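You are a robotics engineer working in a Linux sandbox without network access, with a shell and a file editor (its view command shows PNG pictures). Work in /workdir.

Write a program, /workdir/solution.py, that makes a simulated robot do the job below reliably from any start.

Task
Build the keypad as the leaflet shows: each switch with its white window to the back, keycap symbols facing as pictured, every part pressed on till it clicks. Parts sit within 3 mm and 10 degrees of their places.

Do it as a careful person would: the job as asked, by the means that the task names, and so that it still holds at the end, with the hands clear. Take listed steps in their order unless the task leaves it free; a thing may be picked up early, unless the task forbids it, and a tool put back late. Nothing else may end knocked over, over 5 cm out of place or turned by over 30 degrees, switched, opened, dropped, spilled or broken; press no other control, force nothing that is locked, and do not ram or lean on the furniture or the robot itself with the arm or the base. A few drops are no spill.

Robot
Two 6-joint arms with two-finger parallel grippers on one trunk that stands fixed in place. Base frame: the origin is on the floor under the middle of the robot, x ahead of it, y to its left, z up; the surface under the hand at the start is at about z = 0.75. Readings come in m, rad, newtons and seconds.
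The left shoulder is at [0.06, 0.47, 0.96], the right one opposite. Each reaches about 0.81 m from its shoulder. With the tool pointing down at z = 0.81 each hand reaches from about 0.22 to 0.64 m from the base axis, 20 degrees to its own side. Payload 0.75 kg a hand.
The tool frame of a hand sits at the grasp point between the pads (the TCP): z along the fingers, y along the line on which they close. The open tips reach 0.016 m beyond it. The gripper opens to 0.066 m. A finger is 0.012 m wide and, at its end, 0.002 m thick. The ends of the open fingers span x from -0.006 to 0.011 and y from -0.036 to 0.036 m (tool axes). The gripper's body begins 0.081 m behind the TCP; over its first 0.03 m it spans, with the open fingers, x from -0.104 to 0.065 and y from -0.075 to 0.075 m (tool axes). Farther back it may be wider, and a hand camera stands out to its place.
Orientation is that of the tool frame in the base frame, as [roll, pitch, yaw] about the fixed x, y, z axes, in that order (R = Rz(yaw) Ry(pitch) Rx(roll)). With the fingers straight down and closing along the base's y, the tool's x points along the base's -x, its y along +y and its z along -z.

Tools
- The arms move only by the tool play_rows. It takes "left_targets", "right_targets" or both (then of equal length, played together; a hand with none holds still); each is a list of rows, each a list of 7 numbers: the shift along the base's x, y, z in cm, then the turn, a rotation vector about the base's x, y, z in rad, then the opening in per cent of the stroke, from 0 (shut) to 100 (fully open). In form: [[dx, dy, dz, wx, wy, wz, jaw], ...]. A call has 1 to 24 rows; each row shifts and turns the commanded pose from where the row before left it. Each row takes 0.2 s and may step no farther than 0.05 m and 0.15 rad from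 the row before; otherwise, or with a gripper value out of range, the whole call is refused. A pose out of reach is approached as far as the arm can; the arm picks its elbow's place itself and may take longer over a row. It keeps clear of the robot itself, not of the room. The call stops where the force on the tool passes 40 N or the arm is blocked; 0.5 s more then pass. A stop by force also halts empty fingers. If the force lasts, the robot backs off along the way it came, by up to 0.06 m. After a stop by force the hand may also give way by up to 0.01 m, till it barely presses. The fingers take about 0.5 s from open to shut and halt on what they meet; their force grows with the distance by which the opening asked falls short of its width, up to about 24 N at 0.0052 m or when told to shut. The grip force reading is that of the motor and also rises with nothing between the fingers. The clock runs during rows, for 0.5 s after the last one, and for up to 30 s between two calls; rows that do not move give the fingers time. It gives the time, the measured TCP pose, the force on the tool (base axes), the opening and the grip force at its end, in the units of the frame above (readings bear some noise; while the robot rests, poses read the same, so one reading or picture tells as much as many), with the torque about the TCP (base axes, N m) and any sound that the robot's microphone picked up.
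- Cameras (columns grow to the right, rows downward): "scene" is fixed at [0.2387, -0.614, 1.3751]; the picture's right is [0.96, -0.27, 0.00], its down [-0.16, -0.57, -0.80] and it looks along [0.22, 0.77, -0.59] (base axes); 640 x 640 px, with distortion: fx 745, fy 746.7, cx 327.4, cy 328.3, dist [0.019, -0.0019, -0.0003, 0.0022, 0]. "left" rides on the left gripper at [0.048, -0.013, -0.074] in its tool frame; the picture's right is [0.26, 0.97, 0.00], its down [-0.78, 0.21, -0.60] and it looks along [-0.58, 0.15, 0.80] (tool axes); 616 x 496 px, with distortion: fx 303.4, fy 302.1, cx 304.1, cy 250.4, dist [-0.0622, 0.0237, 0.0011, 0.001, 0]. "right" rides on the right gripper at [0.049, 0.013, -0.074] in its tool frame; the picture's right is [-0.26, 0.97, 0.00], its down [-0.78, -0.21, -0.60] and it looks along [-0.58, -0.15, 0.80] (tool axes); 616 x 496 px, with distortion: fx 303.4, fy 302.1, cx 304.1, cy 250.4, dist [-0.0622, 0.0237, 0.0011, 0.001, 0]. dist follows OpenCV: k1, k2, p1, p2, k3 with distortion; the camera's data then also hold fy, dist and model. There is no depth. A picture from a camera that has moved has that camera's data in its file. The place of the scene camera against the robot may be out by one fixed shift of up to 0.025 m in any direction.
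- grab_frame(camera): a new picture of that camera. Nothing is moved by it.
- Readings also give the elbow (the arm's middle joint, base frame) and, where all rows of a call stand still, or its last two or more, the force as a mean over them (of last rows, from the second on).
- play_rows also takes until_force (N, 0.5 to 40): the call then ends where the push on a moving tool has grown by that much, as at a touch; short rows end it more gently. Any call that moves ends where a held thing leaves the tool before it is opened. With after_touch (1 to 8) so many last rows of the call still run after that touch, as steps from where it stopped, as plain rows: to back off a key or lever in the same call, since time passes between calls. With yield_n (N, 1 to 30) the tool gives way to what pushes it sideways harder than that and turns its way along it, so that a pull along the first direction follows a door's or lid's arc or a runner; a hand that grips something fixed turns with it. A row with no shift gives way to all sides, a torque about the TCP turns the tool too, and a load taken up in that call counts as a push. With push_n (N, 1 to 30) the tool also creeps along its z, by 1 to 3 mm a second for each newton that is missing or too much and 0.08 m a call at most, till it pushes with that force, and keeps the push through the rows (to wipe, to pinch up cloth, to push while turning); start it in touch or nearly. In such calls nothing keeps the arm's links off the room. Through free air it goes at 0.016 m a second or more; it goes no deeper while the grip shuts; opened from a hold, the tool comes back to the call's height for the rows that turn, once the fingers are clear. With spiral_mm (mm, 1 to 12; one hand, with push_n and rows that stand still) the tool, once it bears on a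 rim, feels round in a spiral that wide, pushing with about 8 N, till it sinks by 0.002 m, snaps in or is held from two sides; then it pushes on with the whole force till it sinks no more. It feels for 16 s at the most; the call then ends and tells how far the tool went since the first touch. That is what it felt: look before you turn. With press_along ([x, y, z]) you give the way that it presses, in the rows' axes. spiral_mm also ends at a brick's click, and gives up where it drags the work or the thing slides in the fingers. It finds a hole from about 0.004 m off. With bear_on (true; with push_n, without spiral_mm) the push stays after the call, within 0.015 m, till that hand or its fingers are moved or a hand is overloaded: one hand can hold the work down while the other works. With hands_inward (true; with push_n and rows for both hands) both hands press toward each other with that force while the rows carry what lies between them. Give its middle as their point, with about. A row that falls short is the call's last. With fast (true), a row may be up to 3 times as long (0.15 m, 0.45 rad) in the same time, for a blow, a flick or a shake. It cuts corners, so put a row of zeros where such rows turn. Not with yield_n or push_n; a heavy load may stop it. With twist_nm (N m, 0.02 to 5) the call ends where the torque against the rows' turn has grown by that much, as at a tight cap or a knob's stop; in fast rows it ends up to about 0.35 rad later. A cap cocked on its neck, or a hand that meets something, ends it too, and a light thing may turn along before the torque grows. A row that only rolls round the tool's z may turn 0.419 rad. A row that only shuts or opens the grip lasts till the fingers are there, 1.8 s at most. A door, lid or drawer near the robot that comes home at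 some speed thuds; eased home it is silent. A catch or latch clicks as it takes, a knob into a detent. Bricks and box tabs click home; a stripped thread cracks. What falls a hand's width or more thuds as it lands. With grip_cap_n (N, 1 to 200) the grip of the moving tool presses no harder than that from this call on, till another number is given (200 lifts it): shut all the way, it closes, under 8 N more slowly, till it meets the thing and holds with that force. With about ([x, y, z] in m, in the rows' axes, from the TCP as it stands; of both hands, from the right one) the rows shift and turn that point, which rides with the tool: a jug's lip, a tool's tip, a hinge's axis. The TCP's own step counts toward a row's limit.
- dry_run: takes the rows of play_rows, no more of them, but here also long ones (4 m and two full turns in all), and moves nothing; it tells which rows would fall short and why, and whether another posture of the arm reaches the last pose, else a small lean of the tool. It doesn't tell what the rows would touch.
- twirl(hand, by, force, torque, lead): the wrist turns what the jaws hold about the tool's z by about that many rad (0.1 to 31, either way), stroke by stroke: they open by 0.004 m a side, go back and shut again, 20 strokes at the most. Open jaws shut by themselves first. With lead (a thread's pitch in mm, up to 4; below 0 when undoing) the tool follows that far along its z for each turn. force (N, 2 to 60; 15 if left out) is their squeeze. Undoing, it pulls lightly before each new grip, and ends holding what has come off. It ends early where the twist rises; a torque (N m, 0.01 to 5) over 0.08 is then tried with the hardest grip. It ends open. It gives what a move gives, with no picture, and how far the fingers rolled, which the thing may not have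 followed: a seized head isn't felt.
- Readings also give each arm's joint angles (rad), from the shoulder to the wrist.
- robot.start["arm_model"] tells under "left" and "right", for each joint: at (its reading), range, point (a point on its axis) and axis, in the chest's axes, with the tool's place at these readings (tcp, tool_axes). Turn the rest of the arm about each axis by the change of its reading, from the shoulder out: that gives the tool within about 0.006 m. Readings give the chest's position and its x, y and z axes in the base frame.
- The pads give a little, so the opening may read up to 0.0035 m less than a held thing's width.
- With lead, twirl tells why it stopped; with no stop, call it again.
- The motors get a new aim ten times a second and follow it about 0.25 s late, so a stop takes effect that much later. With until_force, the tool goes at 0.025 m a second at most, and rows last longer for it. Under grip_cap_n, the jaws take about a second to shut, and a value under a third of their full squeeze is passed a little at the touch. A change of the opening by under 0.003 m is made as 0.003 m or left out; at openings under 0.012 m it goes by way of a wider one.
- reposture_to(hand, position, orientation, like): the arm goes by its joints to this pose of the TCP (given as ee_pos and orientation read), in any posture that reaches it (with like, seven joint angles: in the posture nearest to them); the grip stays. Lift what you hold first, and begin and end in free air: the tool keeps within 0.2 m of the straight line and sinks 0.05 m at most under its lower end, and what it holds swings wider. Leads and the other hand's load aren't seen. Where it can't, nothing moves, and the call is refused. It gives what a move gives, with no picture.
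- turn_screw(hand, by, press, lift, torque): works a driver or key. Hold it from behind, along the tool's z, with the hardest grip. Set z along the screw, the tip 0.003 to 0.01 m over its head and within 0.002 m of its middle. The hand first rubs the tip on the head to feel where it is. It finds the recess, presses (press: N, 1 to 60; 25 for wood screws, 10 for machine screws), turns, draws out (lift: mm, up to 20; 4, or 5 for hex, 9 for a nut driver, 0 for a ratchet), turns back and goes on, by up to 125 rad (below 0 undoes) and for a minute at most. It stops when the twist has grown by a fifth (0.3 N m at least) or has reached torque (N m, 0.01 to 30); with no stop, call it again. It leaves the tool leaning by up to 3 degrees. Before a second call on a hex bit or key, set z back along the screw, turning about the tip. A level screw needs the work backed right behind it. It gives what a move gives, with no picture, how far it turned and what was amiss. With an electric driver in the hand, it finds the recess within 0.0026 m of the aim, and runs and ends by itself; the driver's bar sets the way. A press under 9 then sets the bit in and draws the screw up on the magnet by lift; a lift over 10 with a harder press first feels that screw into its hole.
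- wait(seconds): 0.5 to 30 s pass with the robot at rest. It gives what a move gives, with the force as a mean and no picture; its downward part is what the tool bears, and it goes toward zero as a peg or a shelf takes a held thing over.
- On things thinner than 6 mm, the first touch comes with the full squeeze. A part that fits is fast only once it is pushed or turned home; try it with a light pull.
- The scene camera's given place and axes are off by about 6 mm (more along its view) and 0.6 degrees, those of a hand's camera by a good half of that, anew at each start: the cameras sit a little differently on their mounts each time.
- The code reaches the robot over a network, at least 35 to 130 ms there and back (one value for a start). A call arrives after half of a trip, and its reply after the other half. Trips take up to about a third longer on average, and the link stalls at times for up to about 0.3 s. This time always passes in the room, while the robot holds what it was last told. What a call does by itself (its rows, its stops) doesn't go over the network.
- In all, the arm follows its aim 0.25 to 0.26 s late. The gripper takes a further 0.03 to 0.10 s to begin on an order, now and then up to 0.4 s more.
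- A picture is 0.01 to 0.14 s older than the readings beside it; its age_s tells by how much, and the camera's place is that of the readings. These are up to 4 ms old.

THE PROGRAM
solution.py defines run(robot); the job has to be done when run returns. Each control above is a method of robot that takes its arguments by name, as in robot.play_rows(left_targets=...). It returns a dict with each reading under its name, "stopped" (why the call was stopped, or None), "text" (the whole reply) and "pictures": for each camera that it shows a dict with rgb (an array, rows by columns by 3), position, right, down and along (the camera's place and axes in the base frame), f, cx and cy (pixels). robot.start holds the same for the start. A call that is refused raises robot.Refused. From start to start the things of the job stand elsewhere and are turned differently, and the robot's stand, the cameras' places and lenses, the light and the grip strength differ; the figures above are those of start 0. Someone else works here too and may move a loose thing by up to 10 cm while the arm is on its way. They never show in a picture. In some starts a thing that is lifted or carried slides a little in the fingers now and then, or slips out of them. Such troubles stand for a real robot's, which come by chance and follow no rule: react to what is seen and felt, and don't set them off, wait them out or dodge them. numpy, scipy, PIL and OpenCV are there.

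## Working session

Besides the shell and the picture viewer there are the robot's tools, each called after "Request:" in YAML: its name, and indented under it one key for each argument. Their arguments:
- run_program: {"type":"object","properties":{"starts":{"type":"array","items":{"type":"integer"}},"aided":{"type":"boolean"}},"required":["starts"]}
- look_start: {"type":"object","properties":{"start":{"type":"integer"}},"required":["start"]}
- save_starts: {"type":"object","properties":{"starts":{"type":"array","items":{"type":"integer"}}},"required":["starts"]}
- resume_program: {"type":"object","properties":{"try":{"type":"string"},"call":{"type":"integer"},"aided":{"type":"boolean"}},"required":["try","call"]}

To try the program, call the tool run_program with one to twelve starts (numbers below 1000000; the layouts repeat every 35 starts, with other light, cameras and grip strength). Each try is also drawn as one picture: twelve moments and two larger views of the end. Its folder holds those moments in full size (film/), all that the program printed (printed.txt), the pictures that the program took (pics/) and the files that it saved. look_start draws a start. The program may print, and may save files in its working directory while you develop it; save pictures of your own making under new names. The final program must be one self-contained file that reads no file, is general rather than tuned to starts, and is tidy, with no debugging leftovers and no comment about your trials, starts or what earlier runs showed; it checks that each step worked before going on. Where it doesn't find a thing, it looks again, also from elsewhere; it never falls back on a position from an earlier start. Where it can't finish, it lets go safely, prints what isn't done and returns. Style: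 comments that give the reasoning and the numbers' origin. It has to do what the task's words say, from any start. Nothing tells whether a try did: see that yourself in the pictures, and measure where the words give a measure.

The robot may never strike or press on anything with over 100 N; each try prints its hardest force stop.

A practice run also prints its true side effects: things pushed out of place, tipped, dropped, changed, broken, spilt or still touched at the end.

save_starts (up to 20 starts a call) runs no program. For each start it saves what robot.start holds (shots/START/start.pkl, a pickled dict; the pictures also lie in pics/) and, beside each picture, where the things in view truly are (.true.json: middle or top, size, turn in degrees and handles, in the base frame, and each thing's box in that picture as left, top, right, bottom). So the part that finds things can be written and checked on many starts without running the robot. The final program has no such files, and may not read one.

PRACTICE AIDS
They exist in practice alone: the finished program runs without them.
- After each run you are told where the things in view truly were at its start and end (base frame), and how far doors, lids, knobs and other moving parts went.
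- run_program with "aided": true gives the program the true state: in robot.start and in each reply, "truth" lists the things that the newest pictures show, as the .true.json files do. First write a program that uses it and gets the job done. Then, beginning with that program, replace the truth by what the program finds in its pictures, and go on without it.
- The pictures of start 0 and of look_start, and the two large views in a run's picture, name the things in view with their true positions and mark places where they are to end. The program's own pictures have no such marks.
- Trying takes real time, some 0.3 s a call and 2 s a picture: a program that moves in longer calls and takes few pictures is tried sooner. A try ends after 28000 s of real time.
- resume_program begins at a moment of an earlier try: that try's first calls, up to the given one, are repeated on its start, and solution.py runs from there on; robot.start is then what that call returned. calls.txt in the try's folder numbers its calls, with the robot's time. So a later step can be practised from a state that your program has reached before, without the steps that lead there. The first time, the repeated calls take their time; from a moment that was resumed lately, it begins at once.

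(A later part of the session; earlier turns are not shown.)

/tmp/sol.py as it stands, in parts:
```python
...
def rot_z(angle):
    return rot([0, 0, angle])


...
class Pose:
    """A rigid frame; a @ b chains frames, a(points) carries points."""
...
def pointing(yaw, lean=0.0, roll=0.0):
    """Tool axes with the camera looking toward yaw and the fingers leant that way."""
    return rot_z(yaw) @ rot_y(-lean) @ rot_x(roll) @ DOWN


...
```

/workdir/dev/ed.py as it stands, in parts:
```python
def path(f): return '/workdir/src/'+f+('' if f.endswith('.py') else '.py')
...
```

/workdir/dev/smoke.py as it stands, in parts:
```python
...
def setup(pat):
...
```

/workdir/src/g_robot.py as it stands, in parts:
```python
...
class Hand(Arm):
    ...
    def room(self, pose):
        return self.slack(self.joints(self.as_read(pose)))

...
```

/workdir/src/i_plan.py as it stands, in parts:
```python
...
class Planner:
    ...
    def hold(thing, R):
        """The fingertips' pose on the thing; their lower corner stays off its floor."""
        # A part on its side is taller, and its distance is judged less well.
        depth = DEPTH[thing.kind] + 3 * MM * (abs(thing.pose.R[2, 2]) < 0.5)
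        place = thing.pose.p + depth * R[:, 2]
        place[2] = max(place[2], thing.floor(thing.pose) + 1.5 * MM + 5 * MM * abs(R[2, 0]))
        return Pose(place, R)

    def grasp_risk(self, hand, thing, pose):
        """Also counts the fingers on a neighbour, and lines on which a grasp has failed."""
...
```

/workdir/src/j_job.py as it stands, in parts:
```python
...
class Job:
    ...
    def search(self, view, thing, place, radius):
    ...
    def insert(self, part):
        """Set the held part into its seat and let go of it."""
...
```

Request:
run_program:
  starts: [124,70,62,44,138,139]
  aided: true

```text
start 124: the program ran to its end; ended at 726 s after 578 calls; force stops 0; side effects: none; picture: runs/041_start124/film.png
truly, at the start (base frame, m): keypad case middle [0.433, 0.052, 0.767], turned 14.0 degrees; blue key switch middle [0.33, 0.067, 0.759], turned 49.0 degrees; orange key switch middle [0.527, 0.143, 0.759], turned -29.0 degrees; purple key switch middle [0.382, 0.166, 0.759], turned -29.0 degrees; yellow keycap middle [0.294, 0.024, 0.755], turned -90.0 degrees; green keycap middle [0.296, -0.125, 0.755], turned -11.0 degrees; red keycap middle [0.532, -0.099, 0.755], turned -114.0 degrees; volume knob middle [0.518, -0.043, 0.758], turned 52.0 degrees; fuse middle [0.407, -0.253, 0.77], turned -90.0 degrees; keycap rack middle [0.399, -0.07, 0.755], turned -90.0 degrees; preamp valve middle [0.477, -0.253, 0.789], turned -90.0 degrees; preamp valve middle [0.477, -0.305, 0.789], turned -90.0 degrees; switch rack middle [0.399, 0.25, 0.755], turned -90.0 degrees; power valve middle [0.549, -0.253, 0.8], turned -90.0 degrees; pilot lamp lens middle [0.407, -0.357, 0.778], turned -90.0 degrees; valve rack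 middle [0.477, -0.305, 0.76], turned -90.0 degrees
truly, at the end (base frame, m): keypad case middle [0.269, 0.136, 0.767], turned 50.0 degrees; purple key switch middle [0.269, 0.136, 0.773], turned 50.0 degrees; yellow keycap middle [0.244, 0.107, 0.784], turned 51.0 degrees; green keycap middle [0.257, 0.122, 0.784], turned 51.0 degrees; red keycap middle [0.269, 0.136, 0.784], turned 50.0 degrees; volume knob middle [0.292, 0.164, 0.782], turned -177.0 degrees; red patch lead middle [0.335, 0.547, 0.754]; yellow power lead middle [0.233, 0.547, 0.752]; pilot lamp lens middle [0.407, -0.357, 0.778], turned -90.0 degrees; amplifier chassis middle [0.467, -0.59, 0.815], turned -90.0 degrees; preamp valve middle [0.477, -0.357, 0.789], turned -90.0 degrees; fuse cap middle [0.407, -0.305, 0.78], turned -90.0 degrees; preamp valve middle [0.477, -0.305, 0.789], turned -90.0 degrees; pedalboard middle [0.47, 0.72, 0.797], turned -90.0 degrees; power valve middle [0.549, -0.357, 0.8], turned -90.0 degrees; fuse middle [0.407, -0.253, 0.77], turned -90.0 degrees
Setback: the yellow cap does not go in
The keypad is built.

start 70: the program ran to its end; ended at 595 s after 398 calls; force stops 0; side effects: none; picture: runs/041_start70/film.png
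truly, at the start (base frame, m): keypad case middle [0.423, 0.095, 0.767], turned -49.0 degrees; blue key switch middle [0.516, 0.027, 0.759], turned -1.0 degrees; orange key switch middle [0.544, 0.165, 0.759], turned -64.0 degrees; purple key switch middle [0.41, 0.323, 0.759], turned 172.0 degrees; yellow keycap middle [0.615, -0.129, 0.755], turned 49.0 degrees; green keycap middle [0.439, 0.238, 0.755], turned 171.0 degrees; red keycap middle [0.304, -0.143, 0.755], turned 27.0 degrees; volume knob middle [0.529, 0.219, 0.767], turned 104.0 degrees; fuse middle [0.507, -0.253, 0.77], turned -90.0 degrees; fuse cap middle [0.507, -0.305, 0.78], turned -90.0 degrees; keycap rack middle [0.499, -0.07, 0.755], turned -90.0 degrees; preamp valve middle [0.577, -0.253, 0.789], turned -90.0 degrees; pilot lamp lens middle [0.507, -0.357, 0.778], turned -90.0 degrees; preamp valve middle [0.577, -0.305, 0.789], turned -90.0 degrees; valve rack middle [0.577, -0.305, 0.76], turned -90.0 degrees; preamp valve middle [0.577, -0.357, 0.789], turned -90.0 degrees
truly, at the end (base frame, m): keypad case middle [0.503, 0.377, 0.767], turned 18.0 degrees; blue key switch middle [0.467, 0.366, 0.773], turned 18.0 degrees; yellow keycap middle [0.467, 0.366, 0.784], turned 16.0 degrees; green keycap middle [0.485, 0.372, 0.784], turned 18.0 degrees; red keycap middle [0.503, 0.377, 0.784], turned 18.0 degrees; volume knob middle [0.538, 0.388, 0.782], turned 152.0 degrees; red patch lead middle [0.435, 0.547, 0.754]; amplifier chassis middle [0.567, -0.59, 0.815], turned -90.0 degrees; pedalboard middle [0.57, 0.72, 0.797], turned -90.0 degrees; valve rack middle [0.577, -0.305, 0.76], turned -90.0 degrees; switch rack middle [0.531, 0.249, 0.755], turned -96.0 degrees; power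 valve middle [0.649, -0.357, 0.8], turned -90.0 degrees
Setback: the green cap lies otherwise than it seemed
The keypad is built.

start 62: the program ran to its end; ended at 1849 s after 945 calls; force stops 0; side effects: none; picture: runs/041_start62/film.png
truly, at the start (base frame, m): keypad case middle [0.507, -0.224, 0.767], turned 9.0 degrees; blue key switch middle [0.365, -0.038, 0.759], turned 13.0 degrees; orange key switch middle [0.322, 0.144, 0.759], turned 85.0 degrees; purple key switch middle [0.471, 0.112, 0.759], turned -34.0 degrees; yellow keycap middle [0.639, -0.122, 0.755], turned 158.0 degrees; green keycap middle [0.449, 0.049, 0.755], turned 48.0 degrees; red keycap middle [0.412, 0.102, 0.755], turned 38.0 degrees; volume knob middle [0.447, -0.028, 0.758], turned -44.0 degrees; fuse middle [0.457, -0.303, 0.77], turned -90.0 degrees; fuse cap middle [0.457, -0.355, 0.78], turned -90.0 degrees; preamp valve middle [0.527, -0.303, 0.789], turned -90.0 degrees; keycap rack middle [0.449, -0.12, 0.755], turned -90.0 degrees; preamp valve middle [0.527, -0.355, 0.789], turned -90.0 degrees; pilot lamp lens middle [0.457, -0.407, 0.778], turned -90.0 degrees; power valve middle [0.599, -0.303, 0.8], turned -90.0 degrees; preamp valve middle [0.527, -0.407, 0.789], turned -90.0 degrees
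truly, at the end (base frame, m): keypad case middle [0.507, -0.224, 0.767], turned 9.0 degrees; blue key switch middle [0.469, -0.23, 0.773], turned 9.0 degrees; orange key switch middle [0.488, -0.227, 0.773], turned 9.0 degrees; purple key switch middle [0.431, -0.263, 0.758], turned 103.0 degrees; yellow keycap middle [0.639, -0.122, 0.755], turned 158.0 degrees; green keycap middle [0.449, 0.049, 0.755], turned 48.0 degrees; red keycap middle [0.412, 0.102, 0.755], turned 38.0 degrees; volume knob middle [0.447, -0.028, 0.758], turned -44.0 degrees; yellow power lead middle [0.283, 0.497, 0.752]; red patch lead middle [0.385, 0.497, 0.754]; pilot lamp lens middle [0.457, -0.407, 0.778], turned -90.0 degrees; fuse cap middle [0.457, -0.355, 0.78], turned -90.0 degrees; preamp valve middle [0.527, -0.407, 0.789], turned -90.0 degrees; amplifier chassis middle [0.517, -0.64, 0.815], turned -90.0 degrees; preamp valve middle [0.527, -0.355, 0.789], turned -90.0 degrees; fuse middle [0.457, -0.303, 0.77], turned -90.0 degrees
Setback: the orange switch is no longer there
Setback: stopped in row 8 (right hand): the held thing left the tool; the commanded pose is now the measured one
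Setback: the purple switch is not to be seen
Setback: the purple switch is not to be seen
Setback: the purple switch is not to be seen
Setback: the purple switch is not to be seen
Setback: the purple switch is not to be seen
Setback: the purple switch is not to be seen
Setback: the purple switch is not to be seen
Setback: the purple switch is not to be seen
Setback: the purple switch is not to be seen
Setback: the purple switch is not to be seen
Setback: the purple switch is not to be seen
Not done: purple switch, yellow cap, green cap, red cap, knob

start 44: the program ran to its end; ended at 746 s after 480 calls; force stops 1, the hardest at 40 N; side effects: none; picture: runs/041_start44/film.png
truly, at the start (base frame, m): keypad case middle [0.509, 0.14, 0.767], turned -90.0 degrees; blue key switch middle [0.589, 0.007, 0.759], turned 91.0 degrees; orange key switch middle [0.578, 0.194, 0.759], turned -173.0 degrees; purple key switch middle [0.616, 0.058, 0.759], turned -38.0 degrees; yellow keycap middle [0.389, 0.106, 0.755], turned 157.0 degrees; green keycap middle [0.609, 0.114, 0.755], turned 125.0 degrees; red keycap middle [0.386, -0.068, 0.76], turned 48.0 degrees; volume knob middle [0.604, -0.073, 0.758], turned 93.0 degrees; amplifier chassis middle [0.567, -0.54, 0.815], turned -90.0 degrees; switch rack middle [0.499, 0.3, 0.755], turned -90.0 degrees; fittings rack middle [0.577, -0.825, 0.758], turned -90.0 degrees; keycap rack middle [0.451, -0.006, 0.755], turned -83.0 degrees; pilot lamp lens middle [0.507, -0.307, 0.778], turned -90.0 degrees
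truly, at the end (base frame, m): keypad case middle [0.354, 0.198, 0.767], turned -155.0 degrees; blue key switch middle [0.388, 0.214, 0.773], turned -155.0 degrees; orange key switch middle [0.371, 0.206, 0.773], turned -155.0 degrees; purple key switch middle [0.354, 0.198, 0.773], turned -155.0 degrees; yellow keycap middle [0.388, 0.214, 0.784], turned -155.0 degrees; green keycap middle [0.371, 0.206, 0.784], turned -155.0 degrees; red keycap middle [0.354, 0.198, 0.784], turned -155.0 degrees; volume knob middle [0.321, 0.183, 0.782], turned -146.0 degrees; yellow power lead middle [0.333, 0.597, 0.752]; red patch lead middle [0.435, 0.597, 0.754]; amplifier chassis middle [0.567, -0.54, 0.815], turned -90.0 degrees; pilot lamp lens middle [0.507, -0.307, 0.778], turned -90.0 degrees; switch rack middle [0.499, 0.3, 0.755], turned -90.0 degrees; fuse cap middle [0.507, -0.255, 0.78], turned -90.0 degrees; preamp valve middle [0.577, -0.307, 0.789], turned -90.0 degrees; preamp valve middle [0.577, -0.255, 0.789], turned -90.0 degrees
Setback: the blue switch is no longer there
Setback: stopped in row 1 (left hand): the force on the tool passed its limit at 40 N (the readings are from after the stop); the commanded pose is now the measured one
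The keypad is built.

start 138: the program ran to its end; ended at 714 s after 411 calls; force stops 0; side effects: none; picture: runs/041_start138/film.png
truly, at the start (base frame, m): keypad case middle [0.451, 0.174, 0.767], turned -54.0 degrees; blue key switch middle [0.572, 0.164, 0.759], turned -156.0 degrees; orange key switch middle [0.361, 0.117, 0.759], turned -102.0 degrees; purple key switch middle [0.445, 0.082, 0.759], turned 131.0 degrees; yellow keycap middle [0.305, 0.119, 0.755], turned -8.0 degrees; green keycap middle [0.626, -0.073, 0.755], turned -61.0 degrees; red keycap middle [0.555, -0.041, 0.755], turned -42.0 degrees; volume knob middle [0.555, 0.104, 0.758], turned -127.0 degrees; switch rack middle [0.449, 0.3, 0.755], turned -90.0 degrees; keycap rack middle [0.449, -0.02, 0.755], turned -90.0 degrees; leaflet middle [0.696, 0.216, 0.883], turned -90.0 degrees; fuse middle [0.457, -0.203, 0.77], turned -90.0 degrees; fuse cap middle [0.457, -0.255, 0.78], turned -90.0 degrees; preamp valve middle [0.527, -0.203, 0.789], turned -90.0 degrees; preamp valve middle [0.527, -0.255, 0.789], turned -90.0 degrees; red patch lead middle [0.385, 0.597, 0.754]
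truly, at the end (base frame, m): keypad case middle [0.451, 0.172, 0.767], turned -54.0 degrees; blue key switch middle [0.429, 0.203, 0.773], turned -54.0 degrees; orange key switch middle [0.44, 0.187, 0.773], turned -54.0 degrees; purple key switch middle [0.451, 0.172, 0.773], turned -54.0 degrees; yellow keycap middle [0.429, 0.203, 0.784], turned -53.0 degrees; green keycap middle [0.692, -0.069, 0.755], turned -23.0 degrees; red keycap middle [0.555, -0.041, 0.755], turned -42.0 degrees; volume knob middle [0.555, 0.104, 0.758], turned -127.0 degrees; yellow power lead middle [0.283, 0.597, 0.752]; red patch lead middle [0.385, 0.597, 0.754]; amplifier chassis middle [0.517, -0.54, 0.815], turned -90.0 degrees; switch rack middle [0.449, 0.3, 0.755], turned -90.0 degrees; fuse cap middle [0.457, -0.255, 0.78], turned -90.0 degrees; pedalboard middle [0.52, 0.77, 0.797], turned -90.0 degrees; preamp valve middle [0.527, -0.255, 0.789], turned -90.0 degrees; power valve middle [0.599, -0.307, 0.8], turned -90.0 degrees
Setback: the green cap was not gripped
Setback: the green cap was not gripped
Setback: the green cap was not gripped
Setback: no safe way to move the green cap
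Setback: no safe way to move the green cap
Setback: no safe way to move the green cap
Setback: no safe way to move the green cap
Setback: no safe way to move the green cap
Setback: no safe way to move the green cap
Setback: no safe way to move the green cap
Setback: no safe way to move the green cap
Setback: no safe way to move the green cap
Not done: green cap, red cap, knob

start 139: the program ran to its end; ended at 789 s after 528 calls; force stops 0; side effects: none; picture: runs/041_start139/film.png
truly, at the start (base frame, m): keypad case middle [0.387, -0.028, 0.767], turned -45.0 degrees; blue key switch middle [0.318, 0.075, 0.759], turned -139.0 degrees; orange key switch middle [0.548, 0.149, 0.759], turned 161.0 degrees; purple key switch middle [0.49, 0.007, 0.759], turned 103.0 degrees; yellow keycap middle [0.53, 0.016, 0.755], turned -140.0 degrees; green keycap middle [0.282, -0.002, 0.755], turned -61.0 degrees; red keycap middle [0.482, -0.055, 0.755], turned -160.0 degrees; volume knob middle [0.37, -0.172, 0.762], turned -50.0 degrees; switch rack middle [0.449, 0.1, 0.755], turned -90.0 degrees; keycap rack middle [0.449, -0.22, 0.755], turned -90.0 degrees; red patch lead middle [0.385, 0.397, 0.754]; yellow power lead middle [0.283, 0.397, 0.752]; fuse middle [0.457, -0.403, 0.77], turned -90.0 degrees; jack plug middle [0.355, 0.489, 0.757], turned 0.0 degrees; jack plug middle [0.415, 0.489, 0.757], turned 0.0 degrees; leaflet middle [0.672, -0.093, 0.883], turned -92.0 degrees
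truly, at the end (base frame, m): keypad case middle [0.407, 0.225, 0.767], turned -9.0 degrees; yellow keycap middle [0.37, 0.231, 0.784], turned -10.0 degrees; green keycap middle [0.388, 0.228, 0.784], turned -9.0 degrees; red keycap middle [0.407, 0.225, 0.784], turned -8.0 degrees; volume knob middle [0.443, 0.22, 0.782], turned -118.0 degrees; pilot lamp lens middle [0.457, -0.507, 0.778], turned -90.0 degrees; fuse cap middle [0.457, -0.455, 0.78], turned -90.0 degrees; yellow power lead middle [0.283, 0.397, 0.752]; red patch lead middle [0.385, 0.397, 0.754]; pedalboard middle [0.52, 0.57, 0.797], turned -90.0 degrees; preamp valve middle [0.527, -0.507, 0.789], turned -90.0 degrees; preamp valve middle [0.527, -0.455, 0.789], turned -90.0 degrees; preamp valve middle [0.527, -0.403, 0.789], turned -90.0 degrees; valve rack middle [0.527, -0.455, 0.76], turned -90.0 degrees; power valve middle [0.599, -0.507, 0.8], turned -90.0 degrees; rectifier valve middle [0.599, -0.455, 0.804], turned -90.0 degrees
Setback: the green cap has turned in the fingers
Setback: the green cap has turned in the fingers
Setback: the red cap has turned in the fingers
The keypad is built.
```

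```bash
cd /workdir && cat dev/o.sh dev/tr.sh dev/k.sh; grep -n "SETBACK\|SEATED" runs/041_start138/out.txt | head -30; grep -n "SETBACK\|SEATED" runs/041_start62/out.txt | head
```

```text
#!/bin/bash
# o.sh RUN from to : compact out.txt between views
awk -v a=$2 -v b=$3 '{v=substr($2,2)+0} v>=a && v<=b' runs/$1*/out.txt | grep -v "${4:-zzz}" | sed -E 's/ +/ /g; s/\[ /[/g; s/^[0-9]+s //; s/ switch/S/; s/ cap/C/; s/ F \[.*//' | cut -c1-140
#!/bin/bash
# tr.sh RUN from to : trace between two views
awk -v a=$2 -v b=$3 '/^[0-9]+s v/{v=substr($2,2)+0} v>=a && v<=b' runs/$1*/trace.txt | grep -v "track case\|spot case${4:+\\|$4}" | sed -E 's/ +/ /g; s/\[ /[/g; s/^[0-9]+s //; s/ switch/S/; s/ cap/C/; s/ aim-q \[[^]]*\]//' | cut -c1-${5:-125}
#!/bin/bash
# k.sh RUN from to : key lines only
bash dev/o.sh $1 ${2:-0} ${3:-999} "landed\|gauge\|track case\|in hand\|spot case\|press\|calibrated${4:+\\|$4}" | sed -E 's/ \(the readings.*//; s/; the commanded.*//; s/stopped in row [0-9]+ \([a-z]+ hand\): //'
37:136s v23 SEATED blue switch TRUE [-0.5 -0.4  1. ] y1 T0
65:179s v34 SEATED orange switch TRUE [ 0.4 -0.1  1. ] y1 T0
112:259s v48 SEATED purple switch TRUE [-0.1  0.   1. ] y0 T0
151:326s v59 SEATED yellow cap TRUE [ 0.   0.4 12. ] y1 T0
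158:351s v63 SETBACK the green cap was not gripped
165:392s v67 SETBACK the green cap was not gripped
172:432s v71 SETBACK the green cap was not gripped
176:462s v73 SETBACK no safe way to move the green cap
180:492s v75 SETBACK no safe way to move the green cap
184:522s v77 SETBACK no safe way to move the green cap
188:553s v79 SETBACK no safe way to move the green cap
192:583s v81 SETBACK no safe way to move the green cap
196:613s v83 SETBACK no safe way to move the green cap
200:642s v85 SETBACK no safe way to move the green cap
204:672s v87 SETBACK no safe way to move the green cap
208:702s v89 SETBACK no safe way to move the green cap
31:121s v20 SEATED blue switch TRUE [-0.4  0.   1. ] y0 T0
37:136s v23 SETBACK the orange switch is no longer there
68:244s v36 SEATED orange switch TRUE [-0.2  0.   1. ] y0 T0
81:312s v43 SETBACK stopped in row 8 (right hand): the held thing left the tool; the commanded pose is now the measured one
88:444s v76 SETBACK the purple switch is not to be seen
93:582s v107 SETBACK the purple switch is not to be seen
98:720s v138 SETBACK the purple switch is not to be seen
103:858s v169 SETBACK the purple switch is not to be seen
108:995s v200 SETBACK the purple switch is not to be seen
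113:1134s v231 SETBACK the purple switch is not to be seen
```

```bash
cd /workdir && bash dev/tr.sh 041_start138 59 73; echo; bash dev/o.sh 041_start62 36 77
```

```text
v59 inspect yellowC 1.61 [-0.1 0.5 -0. ] [-1.4 0.2 0.9] TRUE [0. 0.4 12. ] y1 T0
v59 SEATED yellowC TRUE [0. 0.4 12. ] y1 T0
 # l 5 [-1.7 -7.5 51.1] -> [428.7 196.4 860. ] F [-2.3 2. -3.9] w 65.7 
 # l 18 [-130.7 308.6 134. ] -> [303.7 497.4 1007.7] F [4.4 0.3 1.6] w 65.7 
 # r 30 [276.1 416.9 -187. ] -> [466.7 -82.4 843.7] F [-9.3 -8.5 0.2] w 65.9 
 # r 30 [276.1 416.9 -187. ] -> [579. -84. 807.4] F [0.1 0.6 3.2] w 65.9 
v61 spot greenC 1.81 [627.2 -76.8 757. ] y-61 T1 ERR [1.2 -3.8 2. ] y-0 T0
v61 ferry greenC 7.8 right y-1/l42 -> [350. 120. 750.] y60/l35
 # r 10 [16.8 9.9 -22.1] -> [601. -75.6 787.1] F [-5.1 -5.5 2.3] w 50.0 
v62 track greenC 1.73 [629.1 -84.3 757.4] y-62 T1 ERR [3.1 -11.3 2.4] y-1 T0
 # r 4 [23.3 -9. -17.8] -> [621.5 -83.5 766.9] F [-13.4 -11.5 3.1] w 50.0 
v63 track greenC 1.69 [629.4 -83.3 757.2] y-62 T1 ERR [3.4 -10.3 2.2] y-1 T0
 # r 2 [6.6 0.5 -7.2] -> [627.3 -81.9 759.1] F [-13.6 -11.9 5.3] w 38.0 
 # r 2 [2.6 -0.7 -2. ] -> [630.3 -83.2 756.8] F [-13.8 -12.5 4.3] w 38.0 
 # r 2 [0. 0. 0.] -> [632.1 -82.8 758.7] F [-5.8 -4.2 2.6] w 0.0 
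v63 gripped greenC 0.0 [-0. 0.1 -0.4]
v63 SETBACK the greenC was not gripped
 # r 1 [0.6 2.8 5.7] -> [633. -82.8 759.7] F [-6.7 -6.4 2.6] w 0.0 
 # r 2 [0. 0. 0.] -> [632.3 -83.8 759.3] F [-7.4 -5.6 1.4] w 8.0 
 # r 6 [-9.4 -1.1 42.6] -> [623.3 -85.6 788.4] F [13. 11.7 -6.3] w 8.0 
 # r 32 [-315. -418.6 200.8] -> [368.3 -398.4 975.6] F [7.5 2.5 0.7] w 8.0 
 # r 32 [-315. -418.6 200.8] -> [301.8 -497.7 1013. ] F [4.9 0. 2.3] w 8.0 
 # l 19 [118.9 -336.5 -133. ] -> [417.8 165.5 870.9] F [-9. 8.2 -0.7] w 65.7 
 # l 19 [-120.7 337.8 125.1] -> [302.1 498.8 1000.4] F [6.2 -0.4 2.5] w 65.7 
 # r 30 [277.3 422.3 -214.6] -> [469.4 -78.3 848. ] F [-8.2 -9.1 1.4] w 65.7 
 # r 30 [277.3 422.3 -214.6] -> [582.7 -78.9 793.2] F [-7.3 -6.8 2.8] w 65.7 
v65 spot greenC 1.7 [638.1 -85.6 757.1] y-64 T1 ERR [0.1 -8.6 2.1] y-1 T0
v65 ferry greenC 15.9 right y-4/l50 -> [360. 100. 750.] y30/l50
 # r 7 [22.6 -3.1 -11.1] -> [612.4 -84.2 786.2] F [-4.3 -5. 4.5] w 49.8 
v66 track greenC 1.74 [642.2 -90.3 758.4] y-65 T1 ERR [4.2 -13.3 3.4] y-2 T0
 # r 3 [24. -8.6 -19.5] -> [632.7 -91. 764.6] F [-10.9 -11. 4.8] w 49.8 
v67 track greenC 1.72 [642.6 -89.1 757.3] y-65 T1 ERR [4.6 -12.1 2.3] y-2 T0
 # r 1 [-1.1 6.7 1.6] -> [635.9 -89.4 766.4] F [-11.6 -11.8 4.8] w 49.8 
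 # r 2 [8.4 -3.8 -7.6] -> [640.6 -88.3 757.8] F [-12.4 -10.6 5.3] w 37.8 
 # r 2 [2.5 -1.2 -0.8] -> [642.6 -88.3 757.3] F [-13.3 -10.9 5.7] w 37.8 
 # r 2 [0. 0. 0.] -> [643.3 -88.1 757.2] F [-8.8 -8.4 4.6] w 0.0 
v67 gripped greenC 0.0 [-1. 0.9 -0.4]
v67 SETBACK the greenC was not gripped
 # r 1 [-0.6 3.2 4.3] -> [642.9 -88.4 756.7] F [-4.1 -4.3 1.8] w 0.0 
 # r 2 [0. 0. 0.] -> [642.5 -88.4 756.2] F [-5.2 -5.5 2.1] w 8.0 
 # r 6 [-10.1 0.3 41.3] -> [633.3 -90. 786.7] F [12.7 11.7 -6.8] w 8.0 
 # r 32 [-323.2 -414.9 204.7] -> [369.7 -398.4 975. ] F [7.1 2.1 1. ] w 8.0 
 # r 32 [-323.2 -414.9 204.7] -> [301.2 -496.2 1013.1] F [2.1 0.1 0.4] w 8.0 
 # l 19 [119.3 -337.8 -127.7] -> [415.8 165.6 868.5] F [-9.3 7.8 -0.2] w 65.7 
 # l 19 [-118.9 337.7 127.3] -> [301.3 499.2 999.8] F [3.8 -0.4 0.3] w 65.7 
 # r 31 [290.2 415.2 -214.1] -> [462.9 -84.1 852.4] F [-9.1 -8.9 0.3] w 65.9 
 # r 31 [290.2 415.2 -214.1] -> [595.9 -85.2 792.7] F [-8.4 -7.4 3.1] w 65.9 
v69 spot greenC 1.7 [667.3 -87.3 756.5] y-37 T1 ERR [-0.7 -8.3 1.5] y0 T0
v69 ferry greenC 30.7 right y8/l50 -> [360. 100. 750.] y30/l50
 # r 7 [39.5 -7.5 -11. ] -> [639.6 -90.5 785. ] F [-4.5 -3.8 3.1] w 51.0 
v70 track greenC 1.74 [672.9 -92.6 758.3] y-38 T1 ERR [4.9 -13.6 3.3] y-1 T0
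 # r 4 [26.5 -5.8 -18.6] -> [663.8 -96.5 764.3] F [-12. -10.2 5. ] w 51.0 
v71 track greenC 1.66 [672.7 -91.3 757.5] y-37 T1 ERR [4.7 -12.3 2.5] y-0 T0
 # r 1 [-1.3 7.3 2.4] -> [666.7 -94.7 765.7] F [-5.3 -4.2 3.7] w 51.0 
 # r 2 [8.5 -2.1 -5.8] -> [671. -90.2 760. ] F [-13.4 -10.2 4.8] w 39.1 
 # r 2 [2.4 0.3 -2.2] -> [673.8 -90.4 758.5] F [-12.6 -9.1 4.4] w 39.1 
 # r 2 [0. 0. 0.] -> [675.6 -90.1 758.2] F [-4.7 -3.2 1.1] w 0.0 
v71 gripped greenC 0.0 [-0. 0.7 0.5]
v71 SETBACK the greenC was not gripped
 # r 1 [0.8 2.7 4.1] -> [676.1 -90.6 758.5] F [-3.9 -4.9 2.2] w 0.0 
 # r 2 [0. 0. 0.] -> [676.6 -90.9 759.3] F [1.6 1.7 -0.7] w 8.2 
 # r 6 [-9.3 -2.2 42.4] -> [667.8 -94. 789.1] F [11.9 9.3 -7.7] w 8.2 
 # r 33 [-357.8 -408.7 200.2] -> [375. -378.2 967.7] F [8.1 2.9 0.9] w 8.2 
 # r 33 [-357.8 -408.7 200.2] -> [301.4 -497.4 1011.4] F [6.1 0.9 1.9] w 8.2 
 # l 19 [119.6 -337.6 -127.2] -> [417.2 166.1 868.2] F [-6. 5.7 0.3] w 65.7 
 # l 19 [-120. 337.1 127.5] -> [302.3 498.8 1000.2] F [6.5 -1.3 1.7] w 65.7 
 # r 30 [281.5 420.1 -177.1] -> [470.8 -80.6 852. ] F [-9.1 -9.2 0.5] w 65.5 
 # r 30 [281.5 420.1 -177.1] -> [586.3 -82. 826.2] F [-12.7 -11.1 1.1] w 65.5 
v73 spot greenC 1.67 [689.8 -77.3 756.9] y-23 T1 ERR [-2.2 -8.3 1.9] y-0 T0
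v73 ferry greenC 102.8 left y-98/l15 -> [360. 100. 750.] y-60/l15
v73 SETBACK no safe way to move the greenC
 # r 1 [1.4 -0.4 1.4] -> [587.6 -80.8 828. ] F [-13.4 -12.1 -0.4] w 65.5 
 # r 2 [0. 0. 0.] -> [587.7 -80.8 828. ] F [-9.8 -8.1 0.9] w 65.5 
 # r 6 [-5.8 0.2 47.7] -> [582.1 -84.2 855.8] F [2.2 1.5 -4.9] w 65.5 
 # r 30 [-276.1 -420.1 128.7] -> [350.9 -437.9 988.3] F [7.3 0.9 0.7] w 65.5 
 # r 30 [-276.1 -420.1 128.7] -> [302.8 -497.3 1012.1] F [4.7 0.7 1.9] w 65.5 
 # l 19 [119.2 -337.7 -127.4] -> [415.1 164.1 867.8] F [-8.9 7.3 0.3] w 65.7 

v36 track case 0.61 [508.9 -221. 772.5] y6 T1 ERR [1.9 3. 0.5] y-3 T0
v36 inspect orangeS 1.55 [-0.7 0. 1.7] [-1.9 0.7 -0.8] TRUE [-0.2 0. 1. ] y0 T0
v36 SEATED orangeS TRUE [-0.2 0. 1. ] y0 T0
v37 spot case 0.66 [508.8 -221.4 772.8] y6 T1 ERR [1.8 2.6 0.8] y-3 T0
v38 spot purpleS 1.7 [466.2 122.1 759.4] y-36 T1 ERR [-4.8 10.1 0.4] y-2 T0
v38 ferry purpleS 1.2 left y-126/l35 -> [320. -160. 750.] y-60/l35
v39 track purpleS 1.77 [469.4 111. 753.4] y-35 T1 ERR [-1.6 -1. -5.6] y-1 T0
v40 track purpleS 1.83 [469. 110.2 753. ] y-35 T1 ERR [-2. -1.8 -6. ] y-1 T0
v40 gripped purpleS 14.5 [-1.3 -0.3 -0.3]
v40 set down purpleS [1.3 -0. 6.2] [-0.3 2.7 4.1] 0.99
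v41 spot purpleS 1.6 [317.3 -155.3 753.9] y36 T31 ERR [-5.7 -5.3 -4.1] y-1 T33
v42 track purpleS 1.33 [325.4 -139.7 754.4] y35 T32 ERR [2.4 10.3 -3.6] y-2 T33
v43 track purpleS 1.6 [324.3 -139.4 754.4] y36 T31 ERR [1.3 10.6 -3.6] y-1 T33
v43 floor 1.0 [-1.9 5.9 11.8]
v43 gripped purpleS 13.9 [-0.6 0.6 1.3]
v43 SETBACK stopped in row 8 (right hand): the held thing left the tool; the commanded pose is now the measured one
v44 spot case 0.63 [509.8 -221.5 772.3] y6 T1 ERR [2.8 2.5 0.3] y-3 T0
v45 spot purpleS 0.0 none
v46 spot purpleS 0.0 none
v56 survey leaflet 0.600 purpleS: yellowC:15 greenC:10 redC:11,16 knob:3,304,20 case:10,274,425
v66 survey leaflet 0.614 purpleS: yellowC:18,7,243 greenC:10,20 redC:9 knob:10,404,18 case:9,389,450
v76 survey leaflet 0.614 purpleS: yellowC:18,6 greenC:5,21 redC:9 knob:3,17,254 case:14,392,744
v76 SETBACK the purpleS is not to be seen
v77 spot case 0.6 [509.4 -223.1 770.7] y6 T1 ERR [2.4 0.9 -1.3] y-3 T0
```

```bash
cd /workdir && cat dev/v.py | head -20; bash dev/tr.sh 041_start62 40 45; python dev/v.py 3 041_start62:44 041_start62:45 041_start62:48 041_start138:61 041_start138:63 041_start138:65
```

```text
import sys; sys.path.insert(0,'/workdir/dev')
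from data import *
ims=[]
for a in sys.argv[2:]:
    r,i=a.split(':'); d=runlog(r)[int(i)]; v=load(d)
    im=(255*np.clip(v.rgb[:,:,::-1]/np.percentile(v.rgb,99.5),0,1)**.7).astype('uint8').copy()
    for n in d['notes']:
        for p,c in((n[3],(255,255,0)),(n[4],(0,0,255))):
            if p is not None: cv2.circle(im,tuple(int(x) for x in v.project(p.p)),22,c,1)
    ims.append(label(cv2.resize(im,None,fx=.65,fy=.65,interpolation=cv2.INTER_AREA),a))
show(ims,int(sys.argv[1]))
v40 track purpleS 1.83 [469. 110.2 753. ] y-35 T1 ERR [-2. -1.8 -6. ] y-1 T0
 # l 4 [-8. -6.4 -15.1] -> [470.6 110.5 754.4] F [-1.1 -0.2 3.8] w 29.9 
 # l 2 [-1.6 -1.4 -2.8] -> [469.2 108.2 752.6] F [0.8 -0.1 2.9] w 29.9 
 # l 1 [1.7 2.8 -0. ] -> [467. 109. 751.] F [-7.8 4.5 3.2] w 29.9 
 # l 2 [0. 0. 0.] -> [467.2 109. 750.8] F [-1. 1. 2.3] w 14.5 
v40 gripped purpleS 14.5 [-1.3 -0.3 -0.3]
 # l 3 [0.2 -1.6 38.5] -> [466.1 108.7 776.6] F [12.2 -7.3 -6. ] w 14.5 
 # l 16 [-156.4 -270.4 7.6] -> [319. -163.7 791.1] F [-3.9 11.2 2.6] w 14.5 
 # l 3 [3.5 1.7 -23.9] -> [323. -162.5 770.1] F [1. -1.4 4.3] w 14.5 
 # l 4 [-3.4 -2.8 -7.1] -> [322.4 -161.9 763.1] F [-0.3 2.7 4.1] w 14.5 
v40 set down purpleS [1.3 -0. 6.2] [-0.3 2.7 4.1] 0.99
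 # l 2 [0. 0. 0.] -> [320.2 -160.3 758.7] F [-4.2 14.2 2.9] w 23.5 
 # l 6 [-5.1 6.3 43. ] -> [314.3 -149.6 780.5] F [-0.2 -1.8 -5.7] w 23.5 
 # l 7 [-12.3 20.7 23.6] -> [299.9 -132.2 825.9] F [-8.1 20.1 -0.4] w 65.5 
v41 spot purpleS 1.6 [317.3 -155.3 753.9] y36 T31 ERR [-5.7 -5.3 -4.1] y-1 T33
 # l 32 [2. 632.1 168. ] -> [354.7 397.6 972.7] F [6.8 -2.6 1.5] w 65.5 
 # l 32 [2. 632.1 168. ] -> [302.4 499.2 1003. ] F [5. -1.1 3.2] w 65.5 
 # r 21 [-1.6 369.7 -220.9] -> [303.5 -140.9 783.4] F [-1.3 -4.6 3.8] w 36.7 
v42 track purpleS 1.33 [325.4 -139.7 754.4] y35 T32 ERR [2.4 10.3 -3.6] y-2 T33
 # r 3 [18.8 9.3 -14.9] -> [320.9 -132.8 767.6] F [-3.8 -7. 2.7] w 36.7 
v43 track purpleS 1.6 [324.3 -139.4 754.4] y36 T31 ERR [1.3 10.6 -3.6] y-1 T33
 # r 3 [2.2 -8.8 -14. ] -> [326.1 -136.7 755.4] F [0.6 1.5 3.1] w 24.7 
 # r 1 [1.3 -1.3 -2.9] -> [326.2 -136.8 754.9] F [-1.9 -0.5 8.1] w 24.5 
 # r 3 [1.3 -1.6 -3.4] -> [325.9 -136.5 754.6] F [-1.9 5.9 11.8] w 24.0 
v43 floor 1.0 [-1.9 5.9 11.8]
 # r 2 [-5.7 4.3 14. ] -> [323.6 -139.2 754.9] F [3.4 8. -4.3] w 24.7 
 # r 1 [1.3 -3.8 -9.3] -> [323.5 -139.3 754.8] F [-2.6 -1.5 4.5] w 24.5 
 # r 1 [0.6 0.1 -0.4] -> [323.5 -139.3 754.8] F [-2. -2. 5.5] w 24.5 
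 # r 2 [0. 0. 0.] -> [324. -139.8 754.9] F [-1.5 0.1 7.5] w 13.9 
v43 gripped purpleS 13.9 [-0.6 0.6 1.3]
 # r 3 [-0.9 1.2 37.9] -> [323.3 -140.5 781.1] F [2.4 7.5 -6.2] w 13.9 
 # r 12 [192.8 -92.4 33.1] -> [448.6 -187.3 815.8] F [-2.4 -2.1 0. ] w 0.0 stopped in row 8 (right hand): the held thing left
v43 SETBACK stopped in row 8 (right hand): the held thing left the tool; the commanded pose is now the measured one
 # r 1 [0. 0. 0.] -> [448.6 -187.3 815.9] F [-1.9 -1.9 -1.2] w 0.0 
 # r 2 [0. 0. 0.] -> [448.6 -187.2 815.9] F [2.1 0.2 -0.3] w 10.0 
 # r 6 [-0.9 2.3 47.5] -> [446.3 -186.9 853.4] F [0.8 0.4 -4.7] w 10.0 
 # r 5 [28.9 -43.3 5.6] -> [474.4 -228. 865.6] F [-3.4 -2.6 -3.6] w 66.0 
 # r 5 [-39.7 38. -0.6] -> [436. -186. 865.6] F [8.1 6.5 -1.2] w 66.0 
v45 spot purpleS 0.0 none
 # r 27 [32.6 1. 28. ] -> [473.3 -184.3 894.5] F [-10.7 -5.9 -0.4] w 66.0 
 # r 27 [32.6 1. 28. ] -> [473.8 -184.1 896.5] F [-3.6 -2.6 -0.8] w 66.0 
```

View /tmp/m.png

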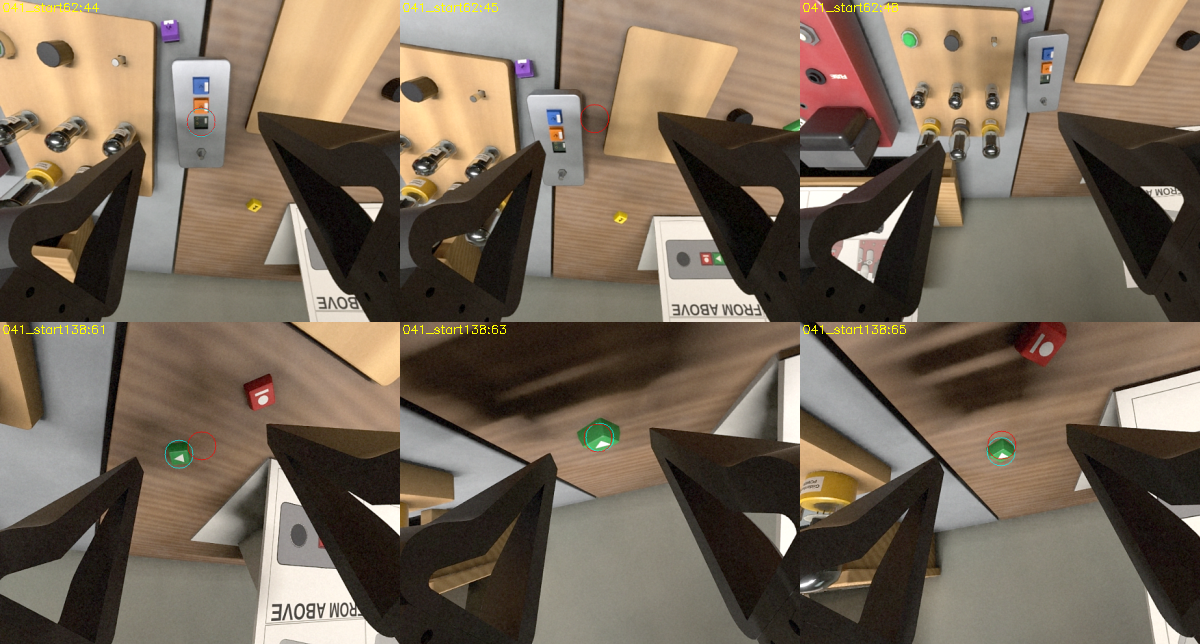

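```bash
cd /workdir && cat > /tmp/fs.py <<'E'
import re,glob,sys
rows=[]
for f in sorted(glob.glob('/workdir/runs/0[234]*/out.txt')):
    L=open(f).read().splitlines(); last={}
    for i,l in enumerate(L):
        m=re.search(r'(spot|track) (\w+ (?:cap|switch)|knob) [\d.]+ \[.*?\] y(-?\d+) T(\d+)',l)
        if m: last[m[2]]=(int(m[3]),int(m[4]))
        m=re.search(r'ferry (\w+ (?:cap|switch)|knob) ([\d.]+) (\w+) y(-?\d+)/l(-?\d+)',l)
        if m and m[1] in last and float(m[2])<50:
            yaw,T=last[m[1]]; sk=(int(m[4])-yaw+45)%90-45
            res='?';w=''
            for k in L[i+1:i+12]:
                g=re.search(r'gripped \w+( \w+)? ([\d.]+)',k)
                if g: w=g[2]
                if 'SETBACK' in k: res=k.split('SETBACK')[1][:50];break
                if 'set down' in k: res='ok';break
            rows.append((m[1].split()[-1],T,abs(sk),int(m[5]),w,res,f.split('/')[-2]))
from collections import Counter
c=Counter()
for r in rows:
    if r[0]=='knob' or r[1]>15: continue
    key=(r[0],'skew%d'%(round(r[2]/15)*15),'lean>=35' if r[3]>=35 else 'lean<=-27' if r[3]<=-27 else 'small')
    c[key+(r[5]=='ok',)]+=1
    if r[5]!='ok' : print(r)
for k in sorted(c): print(k,c[k])
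E
python /tmp/fs.py
cat > /tmp/g138.py <<'E'
import sys; sys.path.insert(0,'/workdir/dev')
from smoke import *
j,V=setup('041_start138'); pl=j.plan; p=j.parts[4]; h=j.hands[1]
p.pose=Pose([.627,-.0768,.7547],rot_z(-61*DEG))
for yaw in (-16,-1,14,29,44,59):
    print(yaw,[round(pl.grasp_risk(h,p,pl.hold(p,pointing(yaw*DEG,l*DEG))),1) for l in (15,27,35,42,50)],[round(h.room(pl.hold(p,pointing(yaw*DEG,l*DEG))),2) for l in (15,27,35,42,50)])
t=pl.table; print(t.leaflet, [ (y,round(float(t.at(t.off,[.55,y])),3)) for y in (-.1,-.12,-.14,-.16,-.18,-.2)])
E
python /tmp/g138.py
```

```text
('cap', 1, 15, 42, '', '?', '030_start39')
('switch', 0, 0, -15, '', ' the blue switch is no longer there', '032_start55')
('cap', 1, 0, 27, '16.9', ' stopped in row 12 (left hand): the held thing lef', '032_start70')
('cap', 1, 0, 42, '16.6', ' stopped in row 15 (left hand): the held thing lef', '032_start71')
('switch', 0, 30, 42, '', ' the blue switch is no longer there', '033_start44')
('cap', 0, 0, 0, '16.8', ' stopped in row 4 (left hand): the held thing left', '033_start44')
('cap', 0, 15, 15, '17.0', ' stopped in row 4 (left hand): the held thing left', '033_start44')
('cap', 1, 15, -15, '0.0', ' the yellow cap was not gripped', '033_start44')
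('switch', 1, 0, -27, '', ' the orange switch is no longer there', '033_start62')
('cap', 1, 15, 35, '0.0', ' the yellow cap was not gripped', '033_start62')
('cap', 1, 15, 0, '', ' stopped in row 2 (right hand): the held thing lef', '033_start62')
('switch', 0, 30, 50, '', ' the blue switch is no longer there', '034_start44')
('cap', 1, 0, -15, '', ' a finger lands on something beside the red cap', '034_start53')
('switch', 1, 0, -27, '', ' the orange switch is no longer there', '034_start62')
('cap', 0, 0, -35, '', ' the fingers do not get to the red cap', '034_start62')
('cap', 1, 30, -27, '0.0', ' the yellow cap was not gripped', '036_start105')
('cap', 1, 0, 15, '', ' the yellow cap is no longer there', '037_start116')
('cap', 0, 0, 27, '', ' a finger lands on something beside the yellow cap', '037_start116')
('cap', 1, 15, -15, '', ' the yellow cap is no longer there', '037_start116')
('switch', 0, 0, -15, '', ' a finger lands on something beside the orange swi', '037_start119')
('switch', 1, 0, 0, '', ' the fingers do not get to the purple switch', '037_start122')
('switch', 1, 0, 15, '', ' the orange switch is no longer there', '038_start124')
('cap', 1, 30, 42, '0.0', ' the green cap was not gripped', '041_start138')
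('cap', 1, 30, 50, '0.0', ' the green cap was not gripped', '041_start138')
('cap', 1, 45, 50, '0.0', ' the green cap was not gripped', '041_start138')
('switch', 0, 30, 50, '', ' the blue switch is no longer there', '041_start44')
('switch', 1, 0, -27, '', ' the orange switch is no longer there', '041_start62')
('cap', 'skew0', 'lean<=-27', False) 1
('cap', 'skew0', 'lean<=-27', True) 13
('cap', 'skew0', 'lean>=35', False) 1
('cap', 'skew0', 'lean>=35', True) 11
('cap', 'skew0', 'small', False) 5
('cap', 'skew0', 'small', True) 52
('cap', 'skew15', 'lean<=-27', True) 5
('cap', 'skew15', 'lean>=35', False) 2
('cap', 'skew15', 'lean>=35', True) 3
('cap', 'skew15', 'small', False) 4
('cap', 'skew15', 'small', True) 15
('cap', 'skew30', 'lean<=-27', False) 1
('cap', 'skew30', 'lean>=35', False) 2
('cap', 'skew30', 'lean>=35', True) 2
('cap', 'skew45', 'lean>=35', False) 1
('switch', 'skew0', 'lean<=-27', False) 3
('switch', 'skew0', 'lean<=-27', True) 5
('switch', 'skew0', 'lean>=35', True) 16
('switch', 'skew0', 'small', False) 4
('switch', 'skew0', 'small', True) 55
('switch', 'skew15', 'lean<=-27', True) 3
('switch', 'skew15', 'lean>=35', True) 1
('switch', 'skew15', 'small', True) 3
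('switch', 'skew30', 'lean>=35', False) 3
('switch', 'skew30', 'lean>=35', True) 2
('switch', 'skew30', 'small', True) 1
-16 [np.float64(101.5), np.float64(101.6), np.float64(101.7), np.float64(101.8), np.float64(103.8)] [np.float64(-0.18), np.float64(-0.2), np.float64(-0.22), np.float64(-0.25), np.float64(-0.2)]
-1 [np.float64(101.5), np.float64(102.1), np.float64(103.4), np.float64(5.0), np.float64(7.2)] [np.float64(-0.18), np.float64(-0.2), np.float64(-0.05), np.float64(0.03), np.float64(0.06)]
14 [np.float64(109.9), np.float64(113.5), np.float64(15.8), np.float64(17.5), np.float64(19.9)] [np.float64(-0.18), np.float64(-0.09), np.float64(0.07), np.float64(0.13), np.float64(0.16)]
29 [np.float64(114.4), np.float64(120.6), np.float64(15.6), np.float64(17.5), np.float64(120.9)] [np.float64(-0.18), np.float64(-0.01), np.float64(0.12), np.float64(0.14), np.float64(-0.07)]
44 [np.float64(115.9), np.float64(126.0), np.float64(34.8), np.float64(42.3), np.float64(140.4)] [np.float64(-0.18), np.float64(-0.02), np.float64(0.11), np.float64(0.17), np.float64(-0.01)]
59 [np.float64(112.8), np.float64(125.7), np.float64(37.8), np.float64(45.6), np.float64(49.2)] [np.float64(-0.18), np.float64(-0.14), np.float64(0.05), np.float64(0.11), np.float64(0.14)]
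0.598 [(-0.1, 0.0), (-0.12, 0.0), (-0.14, 0.002), (-0.16, 0.022), (-0.18, 0.042), (-0.2, 0.062)]
```

```bash
cd /workdir && grep -n "SETBACK" runs/041_start44/out.txt runs/041_start124/out.txt runs/041_start139/out.txt | cut -c1-120; grep -n -B12 -A8 "passed its limit" runs/041_start44/trace.txt | head -32 | sed -E 's/ +/ /g; s/ aim-q \[[^]]*\]//' | cut -c1-150
```

```text
runs/041_start44/out.txt:22:101s v17 SETBACK the blue switch is no longer there
runs/041_start44/out.txt:93:332s v48 SETBACK stopped in row 1 (left hand): the force on the tool passed its limit at 40 
runs/041_start124/out.txt:148:379s v59 SETBACK the yellow cap does not go in
runs/041_start139/out.txt:151:419s v68 SETBACK the green cap has turned in the fingers
runs/041_start139/out.txt:163:461s v75 SETBACK the green cap has turned in the fingers
runs/041_start139/out.txt:201:574s v93 SETBACK the red cap has turned in the fingers
234- # l 3 [ -6.8 5.3 -25.4] -> [500.5 392.9 773.3] F [ 0.8 -1. 3.1] w 42.0 
235-318s v48 track purple switch 1.68 [495.5 395.9 760.4] y54 T34 ERR [-0.5 2.9 2.4] y3 T33
236- # l 1 [ 1. -0.2 9.4] -> [498.9 393.3 773.1] F [ 6.7 -1.4 -3.2] w 42.0 
237- # l 3 [ -5.2 2.8 -21. ] -> [496.5 394.9 762. ] F [ 0.4 -0.9 3.3] w 30.0 
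238- # l 2 [-1. 0.8 -3.3] -> [494.6 396.2 759.2] F [ 2.1 -1. 3.6] w 30.0 
239- # l 2 [0. 0. 0.] -> [494.2 396.4 758.1] F [-3.8 -0.3 2.6] w 14.5 
240-322s v48 gripped purple switch 14.5 [-0.4 -0.1 1. ]
241- # l 3 [ 3.9 -2.5 39.6] -> [491.7 397.2 783.8] F [-0.4 -0.5 -4.8] w 14.5 
242- # l 17 [-92.2 -1.7 -13.5] -> [414. 401.6 797.1] F [ 1.1 -0.4 3.8] w 14.5 
243- # l 3 [ -1. -2. -27.9] -> [411.1 402.2 769.3] F [-2.3 2. 6.8] w 14.5 
244- # l 4 [ 2.4 -1.2 -7.8] -> [412.7 402.1 769.3] F [-10.4 3. 24.6] w 14.5 
245-330s v48 set down purple switch [ 1.7 0.3 11.3] [-10.4 3. 24.6] 5.7
246: # l 2 [0. 0. 0.] -> [411.7 402.6 768.8] F [-3.9 2.7 1.4] w 20.2 stopped in row 1 (left hand): the force on the tool passed its limit at 40 N (th 
247:332s v48 SETBACK stopped in row 1 (left hand): the force on the tool passed its limit at 40 N (the readings are from after the stop); the commande
248- # l 1 [0. 0. 0.] -> [411.4 402.6 768.6] F [-1.8 -1.1 2.5] w 22.5 
249- # l 2 [0. 0. 0.] -> [411.5 403.1 769.1] F [-1.5 0.1 2.1] w 31.3 
250- # l 6 [-4.7 -6.3 42.2] -> [407.2 396.6 805.8] F [ 2.1 -1.1 -5.3] w 31.5 
251- # l 12 [ -55.6 -214.2 70.1] -> [347.2 174.9 868.8] F [-4.1 4.7 -2.2] w 65.9 
252-339s v49 spot case 0.72 [359.3 211.6 771.7] y-151 T0 ERR [ 2.3 16.6 -0.3] y3 T0
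253- # l 12 [ 60.5 214.7 -47.1] -> [407.5 384.8 824.6] F [ 6.8 -2.3 -1.3] w 65.9 
254-343s v50 spot purple switch 1.48 [401.6 387.4 758.3] y-32 T26 ERR [-0.4 4.4 0.3] y2 T33
255-343s v50 ferry purple switch 1.3 left y-122/l-0 -> [300. 110. 750.] y-60/l-27
```

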